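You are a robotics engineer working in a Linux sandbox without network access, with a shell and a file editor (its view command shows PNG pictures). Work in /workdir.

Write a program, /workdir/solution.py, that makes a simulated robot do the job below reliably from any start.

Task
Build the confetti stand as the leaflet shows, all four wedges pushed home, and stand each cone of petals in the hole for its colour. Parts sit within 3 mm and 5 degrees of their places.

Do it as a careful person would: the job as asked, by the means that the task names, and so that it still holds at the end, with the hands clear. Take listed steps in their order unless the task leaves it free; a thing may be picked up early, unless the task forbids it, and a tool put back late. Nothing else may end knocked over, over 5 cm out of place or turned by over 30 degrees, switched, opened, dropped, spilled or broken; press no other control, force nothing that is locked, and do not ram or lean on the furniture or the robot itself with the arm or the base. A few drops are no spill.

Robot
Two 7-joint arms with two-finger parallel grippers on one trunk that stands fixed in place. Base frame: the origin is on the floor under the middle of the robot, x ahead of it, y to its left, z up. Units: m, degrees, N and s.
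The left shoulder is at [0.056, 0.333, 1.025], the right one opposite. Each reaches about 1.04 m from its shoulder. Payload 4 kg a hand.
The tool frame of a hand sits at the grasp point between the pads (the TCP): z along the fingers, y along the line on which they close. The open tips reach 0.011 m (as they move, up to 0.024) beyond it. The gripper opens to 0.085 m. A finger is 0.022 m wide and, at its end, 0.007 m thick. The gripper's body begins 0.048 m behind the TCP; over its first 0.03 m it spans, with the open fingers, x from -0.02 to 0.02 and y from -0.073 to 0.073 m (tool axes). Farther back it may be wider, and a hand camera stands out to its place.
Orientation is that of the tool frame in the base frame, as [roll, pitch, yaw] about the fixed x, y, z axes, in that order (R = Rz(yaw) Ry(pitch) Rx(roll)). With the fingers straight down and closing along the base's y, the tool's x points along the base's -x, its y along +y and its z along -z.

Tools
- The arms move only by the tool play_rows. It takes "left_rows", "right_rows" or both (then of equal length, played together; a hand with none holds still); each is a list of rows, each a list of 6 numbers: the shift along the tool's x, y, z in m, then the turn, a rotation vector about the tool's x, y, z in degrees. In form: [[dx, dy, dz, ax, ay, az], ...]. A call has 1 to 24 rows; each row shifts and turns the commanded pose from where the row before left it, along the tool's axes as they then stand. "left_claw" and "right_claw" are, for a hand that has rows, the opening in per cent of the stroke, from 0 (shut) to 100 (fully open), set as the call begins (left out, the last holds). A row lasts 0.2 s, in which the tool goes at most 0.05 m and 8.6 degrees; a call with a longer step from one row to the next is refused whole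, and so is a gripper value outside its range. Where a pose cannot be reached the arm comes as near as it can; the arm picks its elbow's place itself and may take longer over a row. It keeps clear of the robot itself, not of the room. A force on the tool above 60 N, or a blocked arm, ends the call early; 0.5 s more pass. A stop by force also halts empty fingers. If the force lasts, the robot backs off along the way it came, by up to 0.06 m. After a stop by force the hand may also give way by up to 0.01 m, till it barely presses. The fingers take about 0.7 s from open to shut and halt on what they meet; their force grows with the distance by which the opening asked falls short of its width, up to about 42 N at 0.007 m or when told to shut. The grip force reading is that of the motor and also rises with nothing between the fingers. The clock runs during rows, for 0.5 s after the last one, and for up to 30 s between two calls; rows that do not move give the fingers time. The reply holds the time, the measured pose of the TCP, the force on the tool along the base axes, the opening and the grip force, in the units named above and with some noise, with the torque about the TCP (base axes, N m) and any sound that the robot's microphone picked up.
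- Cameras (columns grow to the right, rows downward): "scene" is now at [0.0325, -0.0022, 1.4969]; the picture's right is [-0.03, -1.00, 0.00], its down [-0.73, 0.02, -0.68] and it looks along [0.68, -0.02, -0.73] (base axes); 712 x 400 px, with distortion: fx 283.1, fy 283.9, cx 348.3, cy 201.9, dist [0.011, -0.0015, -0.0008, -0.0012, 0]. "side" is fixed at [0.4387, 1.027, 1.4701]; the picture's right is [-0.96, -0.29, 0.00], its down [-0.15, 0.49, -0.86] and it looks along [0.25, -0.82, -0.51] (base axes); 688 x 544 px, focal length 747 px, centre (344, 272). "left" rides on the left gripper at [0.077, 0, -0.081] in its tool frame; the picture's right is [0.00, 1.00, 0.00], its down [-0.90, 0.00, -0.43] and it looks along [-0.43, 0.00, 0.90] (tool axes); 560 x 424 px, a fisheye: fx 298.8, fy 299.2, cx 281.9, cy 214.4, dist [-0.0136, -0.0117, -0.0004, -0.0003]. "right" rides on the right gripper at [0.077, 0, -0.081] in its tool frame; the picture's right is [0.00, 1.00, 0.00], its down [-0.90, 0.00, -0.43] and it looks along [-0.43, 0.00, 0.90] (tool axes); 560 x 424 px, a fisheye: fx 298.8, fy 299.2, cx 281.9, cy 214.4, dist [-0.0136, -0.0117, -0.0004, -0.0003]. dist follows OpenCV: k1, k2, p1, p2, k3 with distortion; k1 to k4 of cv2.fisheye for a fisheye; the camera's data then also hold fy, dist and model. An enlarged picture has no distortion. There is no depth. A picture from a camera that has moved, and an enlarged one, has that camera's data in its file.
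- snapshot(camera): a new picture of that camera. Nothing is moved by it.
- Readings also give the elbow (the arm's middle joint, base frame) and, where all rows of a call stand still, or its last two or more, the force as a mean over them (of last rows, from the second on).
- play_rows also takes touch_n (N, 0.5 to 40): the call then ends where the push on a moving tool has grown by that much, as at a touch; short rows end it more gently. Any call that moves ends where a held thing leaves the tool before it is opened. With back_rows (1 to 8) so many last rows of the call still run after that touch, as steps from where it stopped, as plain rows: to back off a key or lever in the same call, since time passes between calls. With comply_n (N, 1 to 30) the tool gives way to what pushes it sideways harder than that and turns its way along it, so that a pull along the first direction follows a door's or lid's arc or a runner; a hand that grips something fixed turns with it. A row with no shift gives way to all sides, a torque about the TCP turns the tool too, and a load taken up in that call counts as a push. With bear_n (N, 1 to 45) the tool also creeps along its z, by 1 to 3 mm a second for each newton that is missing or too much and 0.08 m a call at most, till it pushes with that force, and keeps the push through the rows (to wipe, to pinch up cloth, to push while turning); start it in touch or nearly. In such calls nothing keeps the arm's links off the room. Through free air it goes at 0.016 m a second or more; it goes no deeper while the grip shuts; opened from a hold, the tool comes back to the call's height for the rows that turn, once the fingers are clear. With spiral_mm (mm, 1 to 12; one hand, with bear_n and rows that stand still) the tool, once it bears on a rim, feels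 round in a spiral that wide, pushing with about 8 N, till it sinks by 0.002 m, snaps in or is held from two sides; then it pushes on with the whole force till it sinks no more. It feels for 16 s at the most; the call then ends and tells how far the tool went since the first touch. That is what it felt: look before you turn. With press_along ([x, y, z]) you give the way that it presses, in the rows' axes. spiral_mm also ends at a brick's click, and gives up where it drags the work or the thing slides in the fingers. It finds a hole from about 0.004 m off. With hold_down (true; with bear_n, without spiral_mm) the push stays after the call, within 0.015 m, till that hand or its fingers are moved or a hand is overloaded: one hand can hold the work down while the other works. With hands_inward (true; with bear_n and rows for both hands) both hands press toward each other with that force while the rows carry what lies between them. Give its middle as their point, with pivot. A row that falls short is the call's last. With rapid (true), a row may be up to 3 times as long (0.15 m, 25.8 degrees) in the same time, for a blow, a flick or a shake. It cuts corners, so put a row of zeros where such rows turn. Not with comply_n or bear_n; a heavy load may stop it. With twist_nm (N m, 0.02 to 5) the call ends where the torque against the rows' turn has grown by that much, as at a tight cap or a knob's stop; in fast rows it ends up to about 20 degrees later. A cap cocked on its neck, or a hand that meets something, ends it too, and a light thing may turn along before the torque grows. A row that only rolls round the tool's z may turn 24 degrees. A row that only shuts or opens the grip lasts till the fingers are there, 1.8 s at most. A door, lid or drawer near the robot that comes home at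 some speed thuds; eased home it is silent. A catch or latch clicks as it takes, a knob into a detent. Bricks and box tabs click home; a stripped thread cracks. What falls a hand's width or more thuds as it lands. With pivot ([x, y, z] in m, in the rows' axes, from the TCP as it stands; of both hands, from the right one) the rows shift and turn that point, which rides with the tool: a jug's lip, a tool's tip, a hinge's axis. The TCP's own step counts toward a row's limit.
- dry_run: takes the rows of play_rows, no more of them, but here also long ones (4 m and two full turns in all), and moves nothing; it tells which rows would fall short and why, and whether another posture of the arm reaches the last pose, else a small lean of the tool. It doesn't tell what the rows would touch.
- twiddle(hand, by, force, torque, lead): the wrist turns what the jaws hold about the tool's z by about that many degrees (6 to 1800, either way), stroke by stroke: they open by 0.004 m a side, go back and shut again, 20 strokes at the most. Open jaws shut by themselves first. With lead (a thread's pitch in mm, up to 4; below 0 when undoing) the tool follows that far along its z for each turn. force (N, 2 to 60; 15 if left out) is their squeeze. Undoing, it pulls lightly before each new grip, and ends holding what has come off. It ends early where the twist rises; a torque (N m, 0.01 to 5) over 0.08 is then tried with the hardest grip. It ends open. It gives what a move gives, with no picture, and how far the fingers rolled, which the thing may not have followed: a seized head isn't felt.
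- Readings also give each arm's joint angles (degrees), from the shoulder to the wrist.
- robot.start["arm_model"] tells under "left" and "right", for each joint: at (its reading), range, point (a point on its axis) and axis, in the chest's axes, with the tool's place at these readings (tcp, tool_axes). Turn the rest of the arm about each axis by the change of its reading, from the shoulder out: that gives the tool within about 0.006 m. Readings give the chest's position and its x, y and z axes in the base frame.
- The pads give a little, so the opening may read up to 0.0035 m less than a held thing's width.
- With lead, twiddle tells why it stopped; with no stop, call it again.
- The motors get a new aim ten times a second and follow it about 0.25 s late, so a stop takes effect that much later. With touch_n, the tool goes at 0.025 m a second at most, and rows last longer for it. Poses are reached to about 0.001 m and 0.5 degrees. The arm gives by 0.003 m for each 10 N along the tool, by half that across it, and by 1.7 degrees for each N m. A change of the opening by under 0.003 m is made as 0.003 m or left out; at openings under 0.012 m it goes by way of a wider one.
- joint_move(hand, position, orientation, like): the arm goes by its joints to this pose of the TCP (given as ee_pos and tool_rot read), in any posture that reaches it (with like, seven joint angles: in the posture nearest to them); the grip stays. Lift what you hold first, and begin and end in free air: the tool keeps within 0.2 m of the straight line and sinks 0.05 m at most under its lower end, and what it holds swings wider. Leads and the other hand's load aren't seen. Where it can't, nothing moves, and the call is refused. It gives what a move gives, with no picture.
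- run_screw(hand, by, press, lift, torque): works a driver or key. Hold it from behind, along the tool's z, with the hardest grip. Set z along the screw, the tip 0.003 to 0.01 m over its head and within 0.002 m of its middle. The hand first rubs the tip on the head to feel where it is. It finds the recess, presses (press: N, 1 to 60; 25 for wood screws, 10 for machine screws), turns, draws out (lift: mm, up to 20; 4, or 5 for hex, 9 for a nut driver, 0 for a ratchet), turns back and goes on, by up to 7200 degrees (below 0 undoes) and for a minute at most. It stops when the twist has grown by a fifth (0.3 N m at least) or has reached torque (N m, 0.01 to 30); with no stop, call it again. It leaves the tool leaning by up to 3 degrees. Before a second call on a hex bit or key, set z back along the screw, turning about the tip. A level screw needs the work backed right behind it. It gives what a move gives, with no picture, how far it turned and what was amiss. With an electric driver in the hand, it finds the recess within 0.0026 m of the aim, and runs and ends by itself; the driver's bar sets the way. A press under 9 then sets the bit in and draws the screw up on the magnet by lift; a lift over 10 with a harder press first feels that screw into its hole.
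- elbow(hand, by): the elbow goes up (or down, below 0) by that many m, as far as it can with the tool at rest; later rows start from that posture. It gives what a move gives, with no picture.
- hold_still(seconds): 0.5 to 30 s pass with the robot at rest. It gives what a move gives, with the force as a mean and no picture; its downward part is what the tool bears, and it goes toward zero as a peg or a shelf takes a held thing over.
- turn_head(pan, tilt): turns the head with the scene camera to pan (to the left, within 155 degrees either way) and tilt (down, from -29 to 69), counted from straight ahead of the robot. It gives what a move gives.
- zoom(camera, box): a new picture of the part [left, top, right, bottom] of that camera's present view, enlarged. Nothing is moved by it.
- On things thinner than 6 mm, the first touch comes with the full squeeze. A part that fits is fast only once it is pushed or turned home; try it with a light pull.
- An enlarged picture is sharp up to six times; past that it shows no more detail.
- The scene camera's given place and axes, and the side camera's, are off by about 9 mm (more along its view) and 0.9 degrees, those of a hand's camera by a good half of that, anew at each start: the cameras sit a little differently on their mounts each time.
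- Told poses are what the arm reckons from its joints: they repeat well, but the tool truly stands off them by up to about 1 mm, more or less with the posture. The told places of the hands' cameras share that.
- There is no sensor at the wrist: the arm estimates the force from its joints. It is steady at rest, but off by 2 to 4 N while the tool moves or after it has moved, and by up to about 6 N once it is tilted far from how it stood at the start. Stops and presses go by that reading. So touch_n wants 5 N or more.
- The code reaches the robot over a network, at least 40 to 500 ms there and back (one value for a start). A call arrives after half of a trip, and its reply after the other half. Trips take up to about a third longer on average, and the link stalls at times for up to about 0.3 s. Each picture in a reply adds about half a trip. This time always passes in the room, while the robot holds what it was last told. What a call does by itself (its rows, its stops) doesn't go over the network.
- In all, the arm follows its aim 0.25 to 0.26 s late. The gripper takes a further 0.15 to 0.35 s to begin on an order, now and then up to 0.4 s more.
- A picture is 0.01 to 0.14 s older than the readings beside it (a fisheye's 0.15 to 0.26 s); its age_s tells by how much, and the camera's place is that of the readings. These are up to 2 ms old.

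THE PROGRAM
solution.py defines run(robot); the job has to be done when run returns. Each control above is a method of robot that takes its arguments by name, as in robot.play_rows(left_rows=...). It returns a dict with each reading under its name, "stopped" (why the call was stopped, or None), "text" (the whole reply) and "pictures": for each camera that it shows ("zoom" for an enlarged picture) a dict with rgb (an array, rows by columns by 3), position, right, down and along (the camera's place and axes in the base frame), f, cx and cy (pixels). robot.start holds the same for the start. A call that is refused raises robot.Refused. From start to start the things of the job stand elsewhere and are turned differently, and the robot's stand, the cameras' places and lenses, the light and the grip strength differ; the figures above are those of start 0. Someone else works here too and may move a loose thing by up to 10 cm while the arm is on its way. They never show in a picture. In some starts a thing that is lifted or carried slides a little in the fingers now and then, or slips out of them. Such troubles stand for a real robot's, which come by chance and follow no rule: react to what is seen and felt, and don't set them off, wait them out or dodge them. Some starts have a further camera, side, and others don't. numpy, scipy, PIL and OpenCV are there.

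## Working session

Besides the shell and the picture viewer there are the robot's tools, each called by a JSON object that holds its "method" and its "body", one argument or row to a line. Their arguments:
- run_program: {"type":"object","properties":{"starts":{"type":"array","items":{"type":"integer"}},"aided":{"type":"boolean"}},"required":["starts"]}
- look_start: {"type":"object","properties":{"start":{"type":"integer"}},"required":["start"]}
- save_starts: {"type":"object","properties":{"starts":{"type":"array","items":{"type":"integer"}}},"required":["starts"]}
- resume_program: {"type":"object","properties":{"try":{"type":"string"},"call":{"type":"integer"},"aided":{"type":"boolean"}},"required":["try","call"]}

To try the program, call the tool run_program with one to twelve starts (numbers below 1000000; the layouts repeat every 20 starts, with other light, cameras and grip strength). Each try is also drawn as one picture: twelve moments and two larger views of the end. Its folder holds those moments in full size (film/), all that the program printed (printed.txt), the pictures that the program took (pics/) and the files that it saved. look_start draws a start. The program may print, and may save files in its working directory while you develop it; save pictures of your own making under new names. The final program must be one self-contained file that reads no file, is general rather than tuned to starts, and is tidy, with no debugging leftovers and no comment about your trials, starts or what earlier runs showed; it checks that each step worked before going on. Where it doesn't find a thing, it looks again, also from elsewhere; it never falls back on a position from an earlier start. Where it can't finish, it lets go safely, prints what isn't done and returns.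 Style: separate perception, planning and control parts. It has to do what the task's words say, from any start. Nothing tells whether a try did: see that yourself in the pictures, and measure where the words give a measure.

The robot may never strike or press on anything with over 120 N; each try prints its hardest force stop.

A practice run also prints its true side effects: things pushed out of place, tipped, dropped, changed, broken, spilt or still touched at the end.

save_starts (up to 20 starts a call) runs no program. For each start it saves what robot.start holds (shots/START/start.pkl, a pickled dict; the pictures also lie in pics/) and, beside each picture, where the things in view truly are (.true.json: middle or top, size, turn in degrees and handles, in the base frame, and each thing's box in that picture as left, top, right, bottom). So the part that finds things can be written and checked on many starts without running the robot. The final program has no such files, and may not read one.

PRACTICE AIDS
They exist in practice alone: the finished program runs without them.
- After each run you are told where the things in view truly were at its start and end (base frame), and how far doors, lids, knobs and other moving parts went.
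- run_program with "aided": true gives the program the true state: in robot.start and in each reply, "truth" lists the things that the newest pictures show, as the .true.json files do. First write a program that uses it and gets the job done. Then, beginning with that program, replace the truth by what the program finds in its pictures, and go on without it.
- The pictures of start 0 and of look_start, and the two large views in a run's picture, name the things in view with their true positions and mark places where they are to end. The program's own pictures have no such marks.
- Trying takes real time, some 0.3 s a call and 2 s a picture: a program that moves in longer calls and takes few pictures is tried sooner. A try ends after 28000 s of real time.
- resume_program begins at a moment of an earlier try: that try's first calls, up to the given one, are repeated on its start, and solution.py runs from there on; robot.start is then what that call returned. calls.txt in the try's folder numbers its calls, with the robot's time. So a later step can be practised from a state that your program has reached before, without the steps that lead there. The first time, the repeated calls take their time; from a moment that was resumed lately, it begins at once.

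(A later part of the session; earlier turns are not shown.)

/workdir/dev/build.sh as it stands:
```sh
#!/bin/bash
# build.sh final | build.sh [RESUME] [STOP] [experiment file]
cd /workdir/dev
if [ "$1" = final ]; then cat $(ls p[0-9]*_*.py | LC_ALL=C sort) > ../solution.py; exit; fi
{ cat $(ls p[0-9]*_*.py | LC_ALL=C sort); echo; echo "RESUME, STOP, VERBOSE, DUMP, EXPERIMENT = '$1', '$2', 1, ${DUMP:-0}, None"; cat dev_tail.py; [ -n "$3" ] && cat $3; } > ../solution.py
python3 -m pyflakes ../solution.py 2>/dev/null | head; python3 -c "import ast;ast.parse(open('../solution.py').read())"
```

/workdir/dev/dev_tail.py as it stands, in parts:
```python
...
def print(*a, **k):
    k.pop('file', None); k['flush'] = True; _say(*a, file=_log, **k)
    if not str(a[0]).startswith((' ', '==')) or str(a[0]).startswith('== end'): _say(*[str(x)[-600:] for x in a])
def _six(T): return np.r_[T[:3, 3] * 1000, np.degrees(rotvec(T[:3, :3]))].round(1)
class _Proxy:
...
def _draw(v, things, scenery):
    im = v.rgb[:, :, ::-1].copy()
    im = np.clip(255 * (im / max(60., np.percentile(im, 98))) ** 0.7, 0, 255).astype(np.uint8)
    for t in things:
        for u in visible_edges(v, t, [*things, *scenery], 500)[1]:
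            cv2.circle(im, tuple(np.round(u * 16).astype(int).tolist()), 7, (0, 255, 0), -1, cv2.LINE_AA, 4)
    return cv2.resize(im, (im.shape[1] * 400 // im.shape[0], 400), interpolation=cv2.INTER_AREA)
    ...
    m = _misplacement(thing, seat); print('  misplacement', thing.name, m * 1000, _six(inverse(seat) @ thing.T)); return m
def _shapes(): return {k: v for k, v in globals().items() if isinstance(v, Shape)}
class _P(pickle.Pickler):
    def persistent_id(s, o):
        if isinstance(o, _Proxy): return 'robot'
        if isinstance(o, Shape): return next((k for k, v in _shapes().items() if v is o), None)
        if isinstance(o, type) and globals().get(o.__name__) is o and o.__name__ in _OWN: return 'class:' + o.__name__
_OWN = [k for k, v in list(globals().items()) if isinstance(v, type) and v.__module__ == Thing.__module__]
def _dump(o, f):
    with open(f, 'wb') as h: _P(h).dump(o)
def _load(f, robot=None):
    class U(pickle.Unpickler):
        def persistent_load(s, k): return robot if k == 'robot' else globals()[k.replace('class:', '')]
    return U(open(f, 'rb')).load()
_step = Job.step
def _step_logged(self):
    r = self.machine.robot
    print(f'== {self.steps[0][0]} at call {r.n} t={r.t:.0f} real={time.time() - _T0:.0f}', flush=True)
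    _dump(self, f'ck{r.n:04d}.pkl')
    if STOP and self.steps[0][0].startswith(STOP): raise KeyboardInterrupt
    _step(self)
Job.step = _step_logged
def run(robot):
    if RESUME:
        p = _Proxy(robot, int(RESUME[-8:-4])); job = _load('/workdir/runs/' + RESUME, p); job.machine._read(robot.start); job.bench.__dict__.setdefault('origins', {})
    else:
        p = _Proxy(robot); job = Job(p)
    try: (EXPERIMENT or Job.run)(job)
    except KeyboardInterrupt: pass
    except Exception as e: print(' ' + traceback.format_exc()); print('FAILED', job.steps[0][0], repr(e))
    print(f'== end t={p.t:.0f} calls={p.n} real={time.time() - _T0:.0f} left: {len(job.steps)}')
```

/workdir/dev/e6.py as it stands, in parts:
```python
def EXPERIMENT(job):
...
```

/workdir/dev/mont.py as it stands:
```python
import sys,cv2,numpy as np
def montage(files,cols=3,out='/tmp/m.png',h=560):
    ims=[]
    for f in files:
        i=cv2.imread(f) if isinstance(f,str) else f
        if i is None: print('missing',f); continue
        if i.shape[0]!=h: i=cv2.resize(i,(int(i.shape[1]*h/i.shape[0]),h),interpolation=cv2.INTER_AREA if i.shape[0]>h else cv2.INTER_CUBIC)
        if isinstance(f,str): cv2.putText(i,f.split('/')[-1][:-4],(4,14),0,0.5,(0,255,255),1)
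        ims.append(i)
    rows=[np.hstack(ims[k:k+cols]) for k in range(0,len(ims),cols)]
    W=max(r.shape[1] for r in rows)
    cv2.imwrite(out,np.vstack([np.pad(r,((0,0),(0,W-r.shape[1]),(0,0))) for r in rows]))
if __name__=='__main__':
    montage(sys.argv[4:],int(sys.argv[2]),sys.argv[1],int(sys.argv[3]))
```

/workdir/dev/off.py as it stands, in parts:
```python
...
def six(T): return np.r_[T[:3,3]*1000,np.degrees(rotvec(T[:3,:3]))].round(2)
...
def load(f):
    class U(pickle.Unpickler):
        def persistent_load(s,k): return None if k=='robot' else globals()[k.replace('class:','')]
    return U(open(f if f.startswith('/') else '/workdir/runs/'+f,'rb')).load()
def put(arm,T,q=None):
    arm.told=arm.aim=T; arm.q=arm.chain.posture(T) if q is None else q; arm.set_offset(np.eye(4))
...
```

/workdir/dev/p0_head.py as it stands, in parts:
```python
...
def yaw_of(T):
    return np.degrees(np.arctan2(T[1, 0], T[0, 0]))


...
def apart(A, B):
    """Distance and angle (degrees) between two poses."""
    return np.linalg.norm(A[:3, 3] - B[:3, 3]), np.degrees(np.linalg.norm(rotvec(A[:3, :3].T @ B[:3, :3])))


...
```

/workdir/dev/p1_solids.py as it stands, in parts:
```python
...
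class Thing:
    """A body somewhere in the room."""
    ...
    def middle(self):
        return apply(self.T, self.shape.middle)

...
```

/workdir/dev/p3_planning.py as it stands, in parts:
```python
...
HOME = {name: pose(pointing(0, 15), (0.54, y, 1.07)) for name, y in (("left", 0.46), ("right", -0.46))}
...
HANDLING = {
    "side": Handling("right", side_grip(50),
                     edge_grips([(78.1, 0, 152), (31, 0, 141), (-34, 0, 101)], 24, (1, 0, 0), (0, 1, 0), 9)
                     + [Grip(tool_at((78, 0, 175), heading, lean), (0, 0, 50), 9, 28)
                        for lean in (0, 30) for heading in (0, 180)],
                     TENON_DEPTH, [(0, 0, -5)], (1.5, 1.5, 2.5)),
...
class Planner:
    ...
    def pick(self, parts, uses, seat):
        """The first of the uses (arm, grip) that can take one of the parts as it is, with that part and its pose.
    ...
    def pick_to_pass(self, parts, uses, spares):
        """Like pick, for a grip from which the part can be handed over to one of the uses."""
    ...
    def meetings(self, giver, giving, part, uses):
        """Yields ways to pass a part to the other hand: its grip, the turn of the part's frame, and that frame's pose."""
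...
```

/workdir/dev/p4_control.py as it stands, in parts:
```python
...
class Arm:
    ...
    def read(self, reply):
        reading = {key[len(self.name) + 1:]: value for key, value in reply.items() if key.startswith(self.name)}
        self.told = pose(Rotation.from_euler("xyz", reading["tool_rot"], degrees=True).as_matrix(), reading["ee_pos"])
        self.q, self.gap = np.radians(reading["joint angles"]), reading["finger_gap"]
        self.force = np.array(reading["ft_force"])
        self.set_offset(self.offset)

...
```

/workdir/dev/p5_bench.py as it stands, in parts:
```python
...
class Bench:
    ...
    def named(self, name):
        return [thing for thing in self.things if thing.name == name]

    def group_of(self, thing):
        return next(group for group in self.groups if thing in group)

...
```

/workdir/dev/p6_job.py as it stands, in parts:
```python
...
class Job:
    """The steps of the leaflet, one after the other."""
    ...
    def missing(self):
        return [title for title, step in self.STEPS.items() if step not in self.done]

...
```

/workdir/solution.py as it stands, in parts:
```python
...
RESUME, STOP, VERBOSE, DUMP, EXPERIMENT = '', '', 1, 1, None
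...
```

```bash
cd /workdir/dev; python3 - <<'EOF'
s = open('dev_tail.py').read()
a = s.index("def _shapes():")
new = '''def _shapes(): return {k: v for k, v in globals().items() if isinstance(v, Shape)}
def _grips(): return {f'grip:{n}:{i}': g for n, h in HANDLING.items() for i, g in enumerate([u[1] for u in h.uses] + h.spares)}
class _P(pickle.Pickler):
    def persistent_id(s, o):
        if isinstance(o, _Proxy): return 'robot'
        if isinstance(o, Shape): return next((k for k, v in _shapes().items() if v is o), None)
        if isinstance(o, Grip): return next((k for k, v in _grips().items() if v is o), None)
        if isinstance(o, type) and o.__name__ == 'Refused': return 'refused'
        if isinstance(o, type) and globals().get(o.__name__) is o and o.__name__ in _OWN: return 'class:' + o.__name__
_OWN = [k for k, v in list(globals().items()) if isinstance(v, type) and v.__module__ == Thing.__module__]
def _dump(o, f):
    with open(f, 'wb') as h: _P(h).dump(o)
def _load(f, robot=None):
    class U(pickle.Unpickler):
        def persistent_load(s, k):
            if k == 'refused': return getattr(robot, 'Refused', KeyError)
            return robot if k == 'robot' else _grips()[k] if k.startswith('grip:') else globals()[k.replace('class:', '')]
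    return U(open(f, 'rb')).load()
def _state(job):
    return ' '.join(f'{t.name}{"?" * t.lost}{_six(t.T).tolist()}' for t in job.bench.things)
def _truth(job):
    r = job.machine.robot
    if r.truth: pickle.dump((r.truth, [(t.name, t.T) for t in job.bench.things]), open(f'tr{r.n:04d}.pkl', 'wb'))
_step = Job.step
def _step_logged(self, title):
    r = self.machine.robot
    print(f'== {title} at call {r.n} t={r.t:.0f} real={time.time() - _T0:.0f}', flush=True)
    _dump(self, f'ck{r.n:04d}.pkl'); _truth(self)
    if STOP and title.startswith(STOP): raise KeyboardInterrupt
    r.title = title
    return _step(self, title)
Job.step = _step_logged
def _traced(cls, name, say=lambda r: r):
    f = getattr(cls, name)
    def g(self, *a, **k):
        t = time.time(); r = f(self, *a, **k)
        print(f'  {name.upper()}', *[getattr(x[0] if isinstance(x, list) and x else x, 'name', '') for x in a], say(r), f'({time.time() - t:.0f}s)'); return r
    setattr(cls, name, g)
for _n in ('refind', 'seek', 'seek_wedge'): _traced(Bench, _n)
for _n in ('pick', 'pick_to_pass'): _traced(Planner, _n, lambda r: r and (r[0].name, _six(r[1].T), _six(r[3])))
_recover = Job.recover
def _recover_logged(self):
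    r = self.machine.robot
    _dump(self, f'rc{r.n:04d}.pkl')
    before = {t: t.T for t in self.bench.things}
    _recover(self)
    print('  RECOVERED', *[f'{t.name}{"?" * t.lost}{_six(t.T)} moved {apart(b, t.T)[0] * 1000:.0f}' for t, b in before.items() if t.lost or apart(b, t.T)[0] > 0.002]); _truth(self)
Job.recover = _recover_logged
_fallen = locate_fallen
def locate_fallen(views, thing, starts, *a):
    global _NF
    _NF += 1
    if DUMP: _dump((views, thing, starts, a), f'f{_NF:04d}.pkl')
    t = time.time(); s = _fallen(views, thing, starts, *a)
    print('  FALLEN', _NF, thing.name, round(s, 2), _six(thing.T), [v.camera for v in views], f'({time.time() - t:.0f}s)')
    if views: cv2.imwrite(f'f{_NF:04d}.jpg', np.hstack([_draw(v, [thing], []) for v in views]), [cv2.IMWRITE_JPEG_QUALITY, 88])
    return s
_NF = 0
def run(robot):
    if RESUME:
        p = _Proxy(robot, int(RESUME[-8:-4])); job = _load('/workdir/runs/' + RESUME, p)
        for a in job.machine.arms: a.read(robot.start)
    else:
        p = _Proxy(robot); job = Job(p)
    p.job = job
    try: (EXPERIMENT or Job.run)(job)
    except KeyboardInterrupt: pass
    except Exception as e: print(' ' + traceback.format_exc()); print('FAILED', repr(e))
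    print('  STATE', _state(job)); _dump(job, f'end{p.n:04d}.pkl'); _truth(job)
    print(f'== end t={p.t:.0f} calls={p.n} real={time.time() - _T0:.0f} left: {len(job.missing())}')
'''
open('dev_tail.py', 'w').write(s[:a] + new)
EOF
cat off.py; cat lg; ls ../runs; ls ../runs/019_start1 | head -80 | tr '\n' ' '
```

```text
"""offline: load the program's parts and saved views"""
import pickle,glob,json,sys,time,os,copy
for _f in sorted(glob.glob('/workdir/dev/p[0-9]*_*.py')): exec(compile(open(_f).read(),_f,'exec'))
from mont import montage
np.set_printoptions(suppress=True,precision=3,linewidth=170)
def mkview(d):
    v=View.__new__(View); v.__dict__.update(d); v.cache={}; return v
def survey(f):
    o=pickle.load(open(f,'rb'))
    return {k:(mkview(v) if k not in('scene','truth') else v) for k,v in o.items()}
def draw(v,things,scale=1,scenery=(),limit=1500):
    im=cv2.resize(v.rgb[:,:,::-1],None,fx=scale,fy=scale,interpolation=cv2.INTER_CUBIC)
    for t in things:
        for u in visible_edges(v,t,[*things,*scenery],limit)[1]:
            cv2.circle(im,tuple(np.round(((u+0.5)*scale-0.5)*16).astype(int).tolist()),8,(0,255,0),-1,cv2.LINE_AA,4)
    return im
_mk=mkview
def mkview(d):
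    v=_mk(d)
    if not hasattr(v,'told'): v.told=v.T.copy()
    v.explained=np.zeros(v.rgb.shape[:2],np.uint8)
    return v
def group(name):
    shape,h,yaw,parts=KIT[name]; T=flat(0,0,TABLE+h,yaw)
    return [Thing(name,shape,T)]+[Thing(n,s,T@p) for n,s,p in parts]
def six(T): return np.r_[T[:3,3]*1000,np.degrees(rotvec(T[:3,:3]))].round(2)
def calibrated(s,run='009'):
    o=survey(f'/workdir/runs/{run}_start{s}/survey.pkl'); m,Ts=pickle.load(open(f'/tmp/c{s}.pkl','rb')); G={}
    for k,v in o.items():
        if isinstance(v,View): v.T=v.told@m[v.camera]
    for n in KIT:
        G[n]=group(n)
        if n in Ts: move_all(G[n],Ts[n]@inverse(G[n][0].T))
    return o,G
def ortho(v,T,lo,hi,res,axes='xy',val=0):
    a,b=['xyz'.index(k) for k in axes]; c=3-a-b
    U,W=np.meshgrid(np.arange(lo[0],hi[0],res if hi[0]>lo[0] else -res),np.arange(hi[1],lo[1],-res))
    P=np.zeros(U.shape+(3,)); P[...,a]=U;P[...,b]=W;P[...,c]=val
    uv=v.project(apply(T,P*MM)).astype(np.float32)
    return cv2.remap(v.rgb,uv,None,cv2.INTER_CUBIC)[:,:,::-1].copy()
def grid(im,lo,hi,res,step,lab=2):
    o=im.copy()
    for u in np.arange(np.ceil(lo[0]/step)*step,hi[0],step): x=int(round((u-lo[0])/res)); cv2.line(o,(x,0),(x,im.shape[0]),(255,255,0),1)
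    for w in np.arange(np.ceil(lo[1]/step)*step,hi[1],step): y=int(round((hi[1]-w)/res)); cv2.line(o,(0,y),(im.shape[1],y),(255,255,0),1)
    o=cv2.addWeighted(o,0.25,im,0.75,0)
    for u in np.arange(np.ceil(lo[0]/step/lab)*step*lab,hi[0],step*lab): cv2.putText(o,'%g'%u,(int((u-lo[0])/res)-8,12),0,0.4,(0,0,255),1)
    for w in np.arange(np.ceil(lo[1]/step/lab)*step*lab,hi[1],step*lab): cv2.putText(o,'%g'%w,(2,int((hi[1]-w)/res)+4),0,0.4,(0,0,255),1)
    return o
Thing.origin=Thing.lost_at=None
def load(f):
    class U(pickle.Unpickler):
        def persistent_load(s,k): return None if k=='robot' else globals()[k.replace('class:','')]
    return U(open(f if f.startswith('/') else '/workdir/runs/'+f,'rb')).load()
def put(arm,T,q=None):
    arm.told=arm.aim=T; arm.q=arm.chain.posture(T) if q is None else q; arm.set_offset(np.eye(4))
def deg(q): return np.degrees(q).round().astype(int)
View.explained=0
#!/bin/bash
# lg RUN [from] [to] [width] : compact log
sed -E 's/ M=\[[^]]*\]//; s/play_ //; s/ off[lr]\[[^]]*\]//g; s/ +/ /g; s/\[ /[/g; s/ \]/]/g; s/(left|right)_claw/claw/; s/stopped in row ([0-9]+) \((left|right) hand\)/STOP\1/; s/the force on the tool changed.*/touch/' /workdir/runs/$1/log.txt | awk -v a=${2:-0} -v b=${3:-99999} '{ if (match($0,/#[0-9]+/)) n=substr($0,RSTART+1,RLENGTH-1)+0; else if (match($0,/at call [0-9]+/)) n=substr($0,RSTART+8,RLENGTH-8)+0; if (n>=a && n<=b) print }' | cut -c1-${4:-190}
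002_start0
003_start1
004_start0
005_start0
006_start0
007_start0
008_start0
009_start0
009_start1
009_start2
009_start3
010_start0
011_start0
012_start0
013_start0
014_start0
015_start0
016_start0
016_start5
017_start0
018_start0
019_start1
019_start2
019_start3
019_start4
calls.txt ck0000.pkl ck0040.pkl ck0065.pkl ck0090.pkl ck0121.pkl ck0166.pkl ck0241.pkl ck0287.pkl ck0320.pkl ck0356.pkl ck0402.pkl ck0448.pkl film film.png log.txt m0043.jpg m0043.pkl m0052.jpg m0052.pkl m0056.jpg m0056.pkl m0065.jpg m0065.pkl m0069.jpg m0069.pkl m0078.jpg m0078.pkl m0082.jpg m0082.pkl m0090.jpg m0090.pkl m0094.jpg m0094.pkl m0107.jpg m0107.pkl m0114.jpg m0114.pkl m0121.jpg m0121.pkl m0125.jpg m0125.pkl m0132.jpg m0132.pkl m0138.jpg m0138.pkl m0152.jpg m0152.pkl m0159.jpg m0159.pkl m0166.jpg m0166.pkl m0171.jpg m0171.pkl m0178.jpg m0178.pkl m0184.jpg m0184.pkl m0198.jpg m0198.pkl m0205.jpg m0205.pkl m0212.jpg m0212.pkl m0219.jpg m0219.pkl m0226.jpg m0226.pkl m0233.jpg m0233.pkl m0241.jpg m0241.pkl m0246.jpg m0246.pkl m0255.jpg m0255.pkl m0259.jpg m0259.pkl m0263.jpg m0263.pkl 
```

```bash
cd /workdir/dev; python3 - <<'EOF'
s = open('off.py').read()
s = s.replace("""        def persistent_load(s,k): return None if k=='robot' else globals()[k.replace('class:','')]""",
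"""        def persistent_load(s,k):
            if k.startswith('grip:'):
                _,n,i=k.split(':'); h=HANDLING[n]; return ([u[1] for u in h.uses]+h.spares)[int(i)]
            return None if k=='robot' else KeyError if k=='refused' else globals()[k.replace('class:','')]""")
open('off.py','w').write(s)
EOF
cat > t14.py <<'EOF'
from off import *
for s in (1,2,3,4):
    cks=sorted(glob.glob(f'/workdir/runs/019_start{s}/ck*.pkl'))
    for k,name in ((1,'side'),(2,'side'),(3,'rail'),(4,'shelf'),(5,'shelf'),(10,'sign')):
        if k>=len(cks): continue
        job=load(cks[k]); m=job.machine; P=m.planner; b=job.bench
        for a in m.arms: a.way=None; put(a,HOME[a.name])
        base=b.named('base')[0]
        parts=[t for t in b.named(name) if t not in b.group_of(base)]
        order={'side':lambda t:-t.middle[1],'shelf':lambda t:t.middle[0]}.get(name,id)
        parts.sort(key=order)
        h=HANDLING[name]; uses=[(getattr(m,n),g) for n,g in h.uses]
        t=time.time(); c=P.pick(parts,uses,base.T); how='direct'
        if c is None: c=P.pick_to_pass(parts,uses,h.spares); how='pass'
        t=time.time()-t
        if c is None: print(s,name,None,t); continue
        arm,g,part,T=c
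        print(s,name,how,arm.name,six(g.T).round(),parts.index(part),round(yaw_of(T)),f'{t:.1f}s',end=' ')
        if how=='pass':
            part.T=T; t=time.time(); tk,turn,M=next(P.meetings(arm,g,part,uses)); print('meet',six(turn)[3:].round(),six(M).round(),f'{time.time()-t:.1f}s',end='')
        print()
EOF
python3 t14.py
```

```text
1 side direct right [  5.   0. 113. 163.   0.  76.] 0 3 0.0s 
1 side direct right [  5.   0. 113. 163.   0.  76.] 0 3 0.0s 
1 rail direct right [   0.  -10.   40. -113. -113.  -25.] 0 -92 0.0s 
1 shelf pass right [   0.  -80.    7. -122. -122.  -11.] 0 -2 0.2s meet [0. 0. 0.] [670.   0. 972.   0.   0.   0.] 0.0s
1 shelf pass right [   0.  -80.    7. -122. -122.  -11.] 0 -2 0.1s meet [0. 0. 0.] [670.   0. 972.   0.   0.   0.] 0.0s
1 sign pass right [   0.  -85.   52. -113. -113.  -25.] 0 -92 0.1s meet [0. 0. 0.] [670.   0. 941.   0.   0.   0.] 0.0s
2 side direct right [  5.   0. 113. 163.   0.  76.] 0 5 0.0s 
2 side direct right [  5.   0. 113. 163.   0.  76.] 0 5 0.0s 
2 rail direct right [   0.  -10.   40. -113. -113.  -25.] 0 -98 0.0s 
3 side direct right [  5.   0. 113. 163.   0.  76.] 0 6 0.0s 
3 side direct right [  5.   0. 113. 163.   0.  76.] 0 6 0.0s 
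3 rail direct right [   0.  -10.   40. -113. -113.  -25.] 0 -102 0.0s 
3 shelf pass right [   0.  -80.    7. -122. -122.  -11.] 0 2 0.2s meet [0. 0. 0.] [670.   0. 972.   0.   0.   0.] 0.0s
3 shelf pass right [   0.  -80.    7. -122. -122.  -11.] 0 1 0.1s meet [0. 0. 0.] [670.   0. 972.   0.   0.   0.] 0.0s
3 sign pass right [   0.  -85.   52. -113. -113.  -25.] 0 -102 0.1s meet [0. 0. 0.] [670.   0. 941.   0.   0.   0.] 0.0s
4 side direct right [  5.   0. 113. 163.   0.  76.] 0 0 0.0s 
4 side direct right [  5.   0. 113. 163.   0.  76.] 0 0 0.0s 
4 rail direct right [   0.  -10.   40. -113. -113.  -25.] 0 -88 0.0s 
4 shelf pass right [   0.  -80.    7. -122. -122.  -11.] 0 3 0.2s meet [0. 0. 0.] [670.   0. 972.   0.   0.   0.] 0.0s
4 shelf pass right [   0.  -80.    7. -122. -122.  -11.] 0 3 0.1s meet [0. 0. 0.] [670.   0. 972.   0.   0.   0.] 0.0s
4 sign pass right [   0.  -85.   52. -113. -113.  -25.] 0 -88 0.1s meet [0. 0. 0.] [670.   0. 941.   0.   0.   0.] 0.0s
```

```bash
cd /workdir/dev; DUMP=1 ./build.sh; df -h /workdir | tail -1; du -sh /workdir/runs
```

```text
/dev/vda        252G  4.0G   78G   5% /
2.4G	/workdir/runs
```

{"method": "run_program", "body": {
  "starts": [0,2,4,5,6,7,8,9],
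  "aided": true
}}

```text
start 0: the program ran to its end; ended at 702 s after 435 calls; force stops 0; side effects: none; picture: runs/020_start0/film.png
truly, at the start (base frame, m): stand base middle [0.778, -0.018, 0.751], turned -90.0 degrees; stand side middle [0.74, -0.25, 0.845], turned -94.0 degrees; stand side middle [0.735, -0.309, 0.845], turned -94.0 degrees; front rail middle [0.702, -0.416, 0.761], turned -9.0 degrees; sign board middle [0.694, -0.466, 0.772], turned -9.0 degrees; cone shelf middle [0.532, -0.019, 0.758], turned -94.0 degrees; locking wedge middle [0.536, -0.241, 0.747], turned 102.0 degrees; locking wedge middle [0.52, -0.298, 0.747], turned -76.0 degrees; cone shelf middle [0.618, -0.025, 0.758], turned -94.0 degrees; locking wedge middle [0.58, -0.251, 0.747], turned 92.0 degrees; locking wedge middle [0.564, -0.299, 0.747], turned -114.0 degrees; confetti cone middle [0.63, 0.387, 0.802], turned -77.0 degrees; confetti cone middle [0.717, 0.334, 0.802], turned -27.0 degrees; confetti cone middle [0.56, 0.37, 0.802], turned 23.0 degrees; confetti cone middle [0.663, 0.247, 0.802], turned 73.0 degrees; confetti cone middle [0.787, 0.35, 0.802], turned 123.0 degrees
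truly, at the end (base frame, m): stand base middle [0.778, -0.018, 0.751], turned -90.0 degrees; stand side middle [0.775, 0.117, 0.848], turned -90.0 degrees; stand side middle [0.776, -0.153, 0.847], turned -90.0 degrees; front rail middle [0.698, -0.019, 0.787], turned 90.0 degrees; sign board middle [0.71, -0.355, 0.742], turned -5.0 degrees; cone shelf middle [0.807, -0.018, 0.892], turned -90.0 degrees; locking wedge middle [0.742, 0.118, 0.865], turned 90.0 degrees; locking wedge middle [0.808, -0.156, 0.904], turned -91.0 degrees; cone shelf middle [0.742, -0.019, 0.852], turned -90.0 degrees; locking wedge middle [0.807, 0.119, 0.905], turned 90.0 degrees; locking wedge middle [0.742, -0.155, 0.864], turned -90.0 degrees; confetti cone middle [0.63, 0.387, 0.802], turned -77.0 degrees; confetti cone middle [0.717, 0.334, 0.802], turned -27.0 degrees; confetti cone middle [0.56, 0.37, 0.802], turned 23.0 degrees; confetti cone middle [0.663, 0.247, 0.802], turned 73.0 degrees; confetti cone middle [0.787, 0.35, 0.802], turned 123.0 degrees
the sign: the sign slipped out of the fingers
the sign: the fingers did not close on the sign
the sign: the hands can't get at the part
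the sign: the hands can't get at the part
the sign: the hands can't get at the part
the sign: the hands can't get at the part
the sign: the hands can't get at the part
Not done: the sign, cone 1 from the right on the upper shelf, cone 2 from the right on the upper shelf, cone 3 from the right on the upper shelf, cone 4 from the right on the upper shelf, cone 5 from the right on the upper shelf, cone 1 from the right on the lower shelf, cone 2 from the right on the lower shelf, cone 3 from the right on the lower shelf, cone 4 from the right on the lower shelf, cone 5 from the right on the lower shelf
== end t=657 calls=435 real=1135 left: 11

start 2: the program ran to its end; ended at 688 s after 429 calls; force stops 0; side effects: none; picture: runs/020_start2/film.png
truly, at the start (base frame, m): stand base middle [0.781, -0.011, 0.751], turned -88.0 degrees; stand side middle [0.769, -0.25, 0.845], turned -85.0 degrees; stand side middle [0.775, -0.31, 0.845], turned -85.0 degrees; front rail middle [0.672, -0.404, 0.761], turned -8.0 degrees; sign board middle [0.665, -0.454, 0.772], turned -8.0 degrees; cone shelf middle [0.542, -0.048, 0.758], turned -89.0 degrees; locking wedge middle [0.512, -0.256, 0.747], turned 105.0 degrees; locking wedge middle [0.549, -0.334, 0.747], turned -109.0 degrees; cone shelf middle [0.628, -0.047, 0.758], turned -89.0 degrees; locking wedge middle [0.643, -0.303, 0.747], turned 86.0 degrees; locking wedge middle [0.589, -0.271, 0.747], turned -120.0 degrees; confetti cone middle [0.61, 0.387, 0.802], turned -67.0 degrees; confetti cone middle [0.704, 0.348, 0.802], turned -17.0 degrees; confetti cone middle [0.544, 0.359, 0.802], turned 33.0 degrees; confetti cone middle [0.665, 0.254, 0.802], turned 83.0 degrees; confetti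 cone middle [0.771, 0.376, 0.802], turned 133.0 degrees
truly, at the end (base frame, m): stand base middle [0.781, -0.011, 0.751], turned -88.0 degrees; stand side middle [0.774, 0.124, 0.847], turned -88.0 degrees; stand side middle [0.782, -0.146, 0.848], turned -88.0 degrees; front rail middle [0.7, -0.014, 0.787], turned 92.0 degrees; sign board middle [0.856, -0.009, 0.947], turned 92.0 degrees; cone shelf middle [0.809, -0.01, 0.892], turned -88.0 degrees; locking wedge middle [0.804, 0.128, 0.904], turned 94.0 degrees; locking wedge middle [0.813, -0.147, 0.904], turned -89.0 degrees; cone shelf middle [0.744, -0.012, 0.852], turned -88.0 degrees; locking wedge middle [0.74, 0.125, 0.864], turned 92.0 degrees; locking wedge middle [0.749, -0.149, 0.864], turned -88.0 degrees; confetti cone middle [0.61, 0.387, 0.802], turned -67.0 degrees; confetti cone middle [0.704, 0.348, 0.802], turned -17.0 degrees; confetti cone middle [0.544, 0.359, 0.802], turned 33.0 degrees; confetti cone middle [0.665, 0.254, 0.802], turned 83.0 degrees; confetti cone middle [0.771, 0.376, 0.802], turned 133.0 degrees
finding the kit: the leaflet is not to be seen
FAILED AttributeError("'float' object has no attribute 'round'")
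== end t=687 calls=429 real=1118 left: 10

start 4: the program ran to its end; ended at 676 s after 444 calls; force stops 0; side effects: none; picture: runs/020_start4/film.png
truly, at the start (base frame, m): stand base middle [0.801, -0.021, 0.751], turned -86.0 degrees; stand side middle [0.765, -0.249, 0.845], turned -89.0 degrees; stand side middle [0.765, -0.309, 0.845], turned -89.0 degrees; front rail middle [0.731, -0.411, 0.761], turned 2.0 degrees; sign board middle [0.733, -0.461, 0.772], turned 2.0 degrees; cone shelf middle [0.545, -0.019, 0.758], turned -87.0 degrees; locking wedge middle [0.52, -0.246, 0.747], turned 84.0 degrees; locking wedge middle [0.521, -0.342, 0.747], turned -78.0 degrees; cone shelf middle [0.631, -0.015, 0.758], turned -87.0 degrees; locking wedge middle [0.582, -0.232, 0.747], turned 80.0 degrees; locking wedge middle [0.614, -0.314, 0.747], turned -84.0 degrees; confetti cone middle [0.615, 0.41, 0.802], turned -70.0 degrees; confetti cone middle [0.708, 0.367, 0.802], turned -20.0 degrees; confetti cone middle [0.548, 0.385, 0.802], turned 30.0 degrees; confetti cone middle [0.665, 0.275, 0.802], turned 80.0 degrees; confetti cone middle [0.775, 0.392, 0.802], turned 130.0 degrees
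truly, at the end (base frame, m): stand base middle [0.801, -0.021, 0.751], turned -86.0 degrees; stand side middle [0.789, 0.114, 0.848], turned -86.0 degrees; stand side middle [0.807, -0.156, 0.847], turned -86.0 degrees; front rail middle [0.72, -0.026, 0.787], turned 94.0 degrees; sign board middle [0.876, -0.015, 0.947], turned 94.0 degrees; cone shelf middle [0.829, -0.019, 0.892], turned -86.0 degrees; locking wedge middle [0.819, 0.117, 0.904], turned 94.0 degrees; locking wedge middle [0.774, -0.16, 0.864], turned -86.0 degrees; cone shelf middle [0.764, -0.024, 0.853], turned -86.0 degrees; locking wedge middle [0.755, 0.113, 0.864], turned 94.0 degrees; locking wedge middle [0.838, -0.155, 0.904], turned -86.0 degrees; confetti cone middle [0.615, 0.41, 0.802], turned -70.0 degrees; confetti cone middle [0.708, 0.367, 0.802], turned -20.0 degrees; confetti cone middle [0.548, 0.385, 0.802], turned 30.0 degrees; confetti cone middle [0.665, 0.275, 0.802], turned 80.0 degrees; confetti cone middle [0.775, 0.392, 0.802], turned 130.0 degrees
finding the kit: no free way for the right arm
the lower right wedge: the wedge is not where it was
FAILED AttributeError("'float' object has no attribute 'round'")
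== end t=676 calls=444 real=1149 left: 10

start 5: the program ran to its end; ended at 728 s after 427 calls; force stops 0; side effects: none; picture: runs/020_start5/film.png
truly, at the start (base frame, m): stand base middle [0.806, -0.002, 0.751], turned -90.0 degrees; stand side middle [0.74, -0.24, 0.845], turned -93.0 degrees; stand side middle [0.737, -0.3, 0.845], turned -93.0 degrees; front rail middle [0.726, -0.417, 0.761], turned 7.0 degrees; sign board middle [0.731, -0.466, 0.772], turned 7.0 degrees; cone shelf middle [0.519, -0.022, 0.758], turned -90.0 degrees; locking wedge middle [0.556, -0.237, 0.747], turned 111.0 degrees; locking wedge middle [0.535, -0.336, 0.747], turned -110.0 degrees; cone shelf middle [0.605, -0.022, 0.758], turned -90.0 degrees; locking wedge middle [0.611, -0.247, 0.747], turned 85.0 degrees; locking wedge middle [0.588, -0.332, 0.747], turned -73.0 degrees; confetti cone middle [0.648, 0.405, 0.802], turned -89.0 degrees; confetti cone middle [0.721, 0.335, 0.802], turned -39.0 degrees; confetti cone middle [0.576, 0.404, 0.802], turned 11.0 degrees; confetti cone middle [0.651, 0.261, 0.802], turned 61.0 degrees; confetti cone middle [0.793, 0.336, 0.802], turned 111.0 degrees
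truly, at the end (base frame, m): stand base middle [0.806, -0.002, 0.751], turned -90.0 degrees; stand side middle [0.804, 0.133, 0.847], turned -91.0 degrees; stand side middle [0.803, -0.137, 0.847], turned -90.0 degrees; front rail middle [0.725, -0.002, 0.787], turned 90.0 degrees; sign board middle [0.881, -0.003, 0.947], turned 90.0 degrees; cone shelf middle [0.834, -0.003, 0.892], turned -90.0 degrees; locking wedge middle [0.77, 0.135, 0.864], turned 89.0 degrees; locking wedge middle [0.833, -0.139, 0.904], turned -91.0 degrees; cone shelf middle [0.769, -0.002, 0.852], turned -90.0 degrees; locking wedge middle [0.834, 0.135, 0.904], turned 91.0 degrees; locking wedge middle [0.769, -0.139, 0.864], turned -90.0 degrees; confetti cone middle [0.648, 0.405, 0.802], turned -89.0 degrees; confetti cone middle [0.721, 0.335, 0.802], turned -39.0 degrees; confetti cone middle [0.576, 0.404, 0.802], turned 11.0 degrees; confetti cone middle [0.651, 0.261, 0.802], turned 61.0 degrees; confetti cone middle [0.793, 0.336, 0.802], turned 111.0 degrees
the upper left wedge: the wedge is not where it was
FAILED AttributeError("'float' object has no attribute 'round'")
== end t=728 calls=427 real=1104 left: 10

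start 6: the program ran to its end; ended at 1012 s after 524 calls; force stops 0; side effects: none; picture: runs/020_start6/film.png
truly, at the start (base frame, m): stand base middle [0.78, 0.007, 0.751], turned -92.0 degrees; stand side middle [0.731, -0.237, 0.845], turned -86.0 degrees; stand side middle [0.735, -0.297, 0.845], turned -86.0 degrees; front rail middle [0.766, -0.399, 0.761], turned 0.0 degrees; sign board middle [0.766, -0.449, 0.772], turned 0.0 degrees; cone shelf middle [0.528, 0.019, 0.758], turned -89.0 degrees; locking wedge middle [0.541, -0.235, 0.747], turned 70.0 degrees; locking wedge middle [0.55, -0.302, 0.747], turned -116.0 degrees; cone shelf middle [0.614, 0.02, 0.758], turned -89.0 degrees; locking wedge middle [0.593, -0.215, 0.747], turned 75.0 degrees; locking wedge middle [0.597, -0.314, 0.747], turned -71.0 degrees; confetti cone middle [0.648, 0.405, 0.802], turned -88.0 degrees; confetti cone middle [0.722, 0.336, 0.802], turned -38.0 degrees; confetti cone middle [0.576, 0.403, 0.802], turned 12.0 degrees; confetti cone middle [0.653, 0.262, 0.802], turned 62.0 degrees; confetti cone middle [0.794, 0.338, 0.802], turned 112.0 degrees
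truly, at the end (base frame, m): stand base middle [0.78, 0.007, 0.751], turned -92.0 degrees; stand side middle [0.622, 0.319, 0.84], turned -58.0 degrees; stand side middle [0.766, 0.092, 0.861], turned -57.0 degrees; front rail middle [0.629, 0.164, 0.79], turned 122.0 degrees; sign board middle [0.746, 0.255, 0.936], turned 126.0 degrees; cone shelf middle [0.72, 0.222, 0.896], turned -58.0 degrees; locking wedge middle [0.644, 0.342, 0.896], turned 128.0 degrees; locking wedge middle [0.739, 0.072, 0.879], turned -54.0 degrees; cone shelf middle [0.666, 0.188, 0.856], turned -58.0 degrees; locking wedge middle [0.591, 0.305, 0.857], turned 117.0 degrees; locking wedge middle [0.793, 0.106, 0.919], turned -59.0 degrees; confetti cone middle [0.595, 0.537, 0.802], turned -77.0 degrees; confetti cone middle [0.682, 0.484, 0.802], turned -27.0 degrees; confetti cone middle [0.525, 0.521, 0.802], turned 23.0 degrees; confetti cone middle [0.629, 0.402, 0.802], turned 75.0 degrees; confetti cone middle [0.752, 0.5, 0.802], turned 123.0 degrees
the sign: the stand is not where it was
the sign: the sign slipped out of the fingers
the sign: the part is not to be seen
the sign: the part is not to be seen
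the sign: the part is not to be seen
the sign: the hands can't get at the part
the sign: the hands can't get at the part
Not done: the sign, cone 1 from the right on the upper shelf, cone 2 from the right on the upper shelf, cone 3 from the right on the upper shelf, cone 4 from the right on the upper shelf, cone 5 from the right on the upper shelf, cone 1 from the right on the lower shelf, cone 2 from the right on the lower shelf, cone 3 from the right on the lower shelf, cone 4 from the right on the lower shelf, cone 5 from the right on the lower shelf
== end t=1012 calls=524 real=1594 left: 11

start 7: the program ran to its end; ended at 723 s after 412 calls; force stops 0; side effects: none; picture: runs/020_start7/film.png
truly, at the start (base frame, m): stand base middle [0.788, -0.016, 0.751], turned -94.0 degrees; stand side middle [0.782, -0.244, 0.845], turned -100.0 degrees; stand side middle [0.772, -0.303, 0.845], turned -100.0 degrees; front rail middle [0.742, -0.412, 0.761], turned -1.0 degrees; sign board middle [0.741, -0.462, 0.772], turned -1.0 degrees; cone shelf middle [0.533, -0.012, 0.758], turned -91.0 degrees; locking wedge middle [0.535, -0.219, 0.747], turned 72.0 degrees; locking wedge middle [0.558, -0.292, 0.747], turned -121.0 degrees; cone shelf middle [0.619, -0.014, 0.758], turned -91.0 degrees; locking wedge middle [0.643, -0.308, 0.747], turned 85.0 degrees; locking wedge middle [0.613, -0.253, 0.747], turned -65.0 degrees; confetti cone middle [0.616, 0.384, 0.802], turned -80.0 degrees; confetti cone middle [0.7, 0.325, 0.802], turned -30.0 degrees; confetti cone middle [0.545, 0.372, 0.802], turned 20.0 degrees; confetti cone middle [0.641, 0.242, 0.802], turned 70.0 degrees; confetti cone middle [0.771, 0.337, 0.802], turned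 120.0 degrees
truly, at the end (base frame, m): stand base middle [0.788, -0.016, 0.751], turned -94.0 degrees; stand side middle [0.794, 0.118, 0.847], turned -93.0 degrees; stand side middle [0.777, -0.151, 0.847], turned -94.0 degrees; front rail middle [0.708, -0.011, 0.787], turned 86.0 degrees; sign board middle [0.863, -0.021, 0.947], turned 86.0 degrees; cone shelf middle [0.816, -0.018, 0.892], turned -94.0 degrees; locking wedge middle [0.824, 0.119, 0.904], turned 88.0 degrees; locking wedge middle [0.743, -0.151, 0.864], turned -94.0 degrees; cone shelf middle [0.752, -0.014, 0.852], turned -94.0 degrees; locking wedge middle [0.76, 0.122, 0.864], turned 87.0 degrees; locking wedge middle [0.807, -0.154, 0.904], turned -94.0 degrees; confetti cone middle [0.616, 0.384, 0.802], turned -80.0 degrees; confetti cone middle [0.7, 0.325, 0.802], turned -30.0 degrees; confetti cone middle [0.545, 0.372, 0.802], turned 20.0 degrees; confetti cone middle [0.641, 0.242, 0.802], turned 70.0 degrees; confetti cone middle [0.771, 0.337, 0.802], turned 120.0 degrees
FAILED AttributeError("'float' object has no attribute 'round'")
== end t=722 calls=412 real=1110 left: 10

start 8: the program ran to its end; ended at 470 s after 247 calls; force stops 0; side effects: none; picture: runs/020_start8/film.png
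truly, at the start (base frame, m): stand base middle [0.796, -0.018, 0.751], turned -93.0 degrees; stand side middle [0.739, -0.245, 0.845], turned -90.0 degrees; stand side middle [0.74, -0.305, 0.845], turned -90.0 degrees; front rail middle [0.755, -0.412, 0.761], turned 6.0 degrees; sign board middle [0.76, -0.462, 0.772], turned 6.0 degrees; cone shelf middle [0.544, -0.008, 0.758], turned -91.0 degrees; locking wedge middle [0.547, -0.217, 0.747], turned 93.0 degrees; locking wedge middle [0.56, -0.348, 0.747], turned -121.0 degrees; cone shelf middle [0.63, -0.01, 0.758], turned -91.0 degrees; locking wedge middle [0.618, -0.221, 0.747], turned 64.0 degrees; locking wedge middle [0.548, -0.28, 0.747], turned -103.0 degrees; confetti cone middle [0.656, 0.384, 0.802], turned -98.0 degrees; confetti cone middle [0.717, 0.303, 0.802], turned -48.0 degrees; confetti cone middle [0.584, 0.394, 0.802], turned 2.0 degrees; confetti cone middle [0.635, 0.241, 0.802], turned 52.0 degrees; confetti cone middle [0.788, 0.293, 0.802], turned 102.0 degrees
truly, at the end (base frame, m): stand base middle [0.796, -0.018, 0.751], turned -93.0 degrees; stand side middle [0.801, 0.118, 0.847], turned -93.0 degrees; stand side middle [0.788, -0.152, 0.847], turned -93.0 degrees; front rail middle [0.69, -0.384, 0.742], turned 6.0 degrees; sign board middle [0.76, -0.462, 0.772], turned 6.0 degrees; cone shelf middle [0.544, -0.008, 0.758], turned -91.0 degrees; locking wedge middle [0.547, -0.217, 0.747], turned 93.0 degrees; locking wedge middle [0.56, -0.348, 0.747], turned -121.0 degrees; cone shelf middle [0.63, -0.01, 0.758], turned -91.0 degrees; locking wedge middle [0.618, -0.221, 0.747], turned 64.0 degrees; locking wedge middle [0.548, -0.28, 0.747], turned -103.0 degrees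; confetti cone middle [0.656, 0.384, 0.802], turned -98.0 degrees; confetti cone middle [0.717, 0.303, 0.802], turned -48.0 degrees; confetti cone middle [0.584, 0.394, 0.802], turned 2.0 degrees; confetti cone middle [0.635, 0.241, 0.802], turned 52.0 degrees; confetti cone middle [0.788, 0.293, 0.802], turned 102.0 degrees
the front rail: the rail slipped out of the fingers
the front rail: the fingers did not close on the rail
the front rail: the fingers did not close on the rail
the front rail: the fingers did not close on the rail
the front rail: the fingers did not close on the rail
the front rail: the fingers did not close on the rail
the front rail: the fingers did not close on the rail
Not done: the front rail, the upper shelf, the lower shelf, the upper right wedge, the lower right wedge, the upper left wedge, the lower left wedge, the sign, cone 1 from the right on the upper shelf, cone 2 from the right on the upper shelf, cone 3 from the right on the upper shelf, cone 4 from the right on the upper shelf, cone 5 from the right on the upper shelf, cone 1 from the right on the lower shelf, cone 2 from the right on the lower shelf, cone 3 from the right on the lower shelf, cone 4 from the right on the lower shelf, cone 5 from the right on the lower shelf
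== end t=470 calls=247 real=652 left: 18

start 9: the program ran to its end; ended at 792 s after 475 calls; force stops 0; side effects: none; picture: runs/020_start9/film.png
truly, at the start (base frame, m): stand base middle [0.808, -0.006, 0.751], turned -91.0 degrees; stand side middle [0.811, -0.227, 0.845], turned -83.0 degrees; stand side middle [0.818, -0.286, 0.845], turned -83.0 degrees; front rail middle [0.757, -0.389, 0.761], turned 0.0 degrees; sign board middle [0.756, -0.439, 0.772], turned 0.0 degrees; cone shelf middle [0.552, 0.007, 0.758], turned -88.0 degrees; locking wedge middle [0.649, -0.214, 0.747], turned 52.0 degrees; locking wedge middle [0.659, -0.309, 0.747], turned -109.0 degrees; cone shelf middle [0.638, 0.011, 0.758], turned -88.0 degrees; locking wedge middle [0.53, -0.202, 0.747], turned 117.0 degrees; locking wedge middle [0.605, -0.195, 0.747], turned -99.0 degrees; confetti cone middle [0.612, 0.384, 0.802], turned -88.0 degrees; confetti cone middle [0.686, 0.314, 0.802], turned -38.0 degrees; confetti cone middle [0.54, 0.382, 0.802], turned 12.0 degrees; confetti cone middle [0.616, 0.24, 0.802], turned 62.0 degrees; confetti cone middle [0.758, 0.316, 0.802], turned 112.0 degrees
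truly, at the end (base frame, m): stand base middle [0.808, -0.006, 0.751], turned -91.0 degrees; stand side middle [0.809, 0.129, 0.847], turned -91.0 degrees; stand side middle [0.803, -0.141, 0.847], turned -91.0 degrees; front rail middle [0.728, -0.004, 0.787], turned 89.0 degrees; sign board middle [0.884, -0.008, 0.947], turned 89.0 degrees; cone shelf middle [0.837, -0.007, 0.892], turned -91.0 degrees; locking wedge middle [0.776, 0.132, 0.864], turned 88.0 degrees; locking wedge middle [0.833, -0.143, 0.904], turned -92.0 degrees; cone shelf middle [0.772, -0.005, 0.852], turned -91.0 degrees; locking wedge middle [0.84, 0.131, 0.904], turned 90.0 degrees; locking wedge middle [0.769, -0.142, 0.864], turned -91.0 degrees; confetti cone middle [0.612, 0.384, 0.802], turned -88.0 degrees; confetti cone middle [0.686, 0.314, 0.802], turned -38.0 degrees; confetti cone middle [0.54, 0.382, 0.802], turned 12.0 degrees; confetti cone middle [0.616, 0.24, 0.802], turned 62.0 degrees; confetti cone middle [0.758, 0.316, 0.802], turned 112.0 degrees
finding the kit: the cones' colours don't match the leaflet's
the sign: the sign is not where it was
FAILED AttributeError("'float' object has no attribute 'round'")
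== end t=791 calls=475 real=1256 left: 10
```

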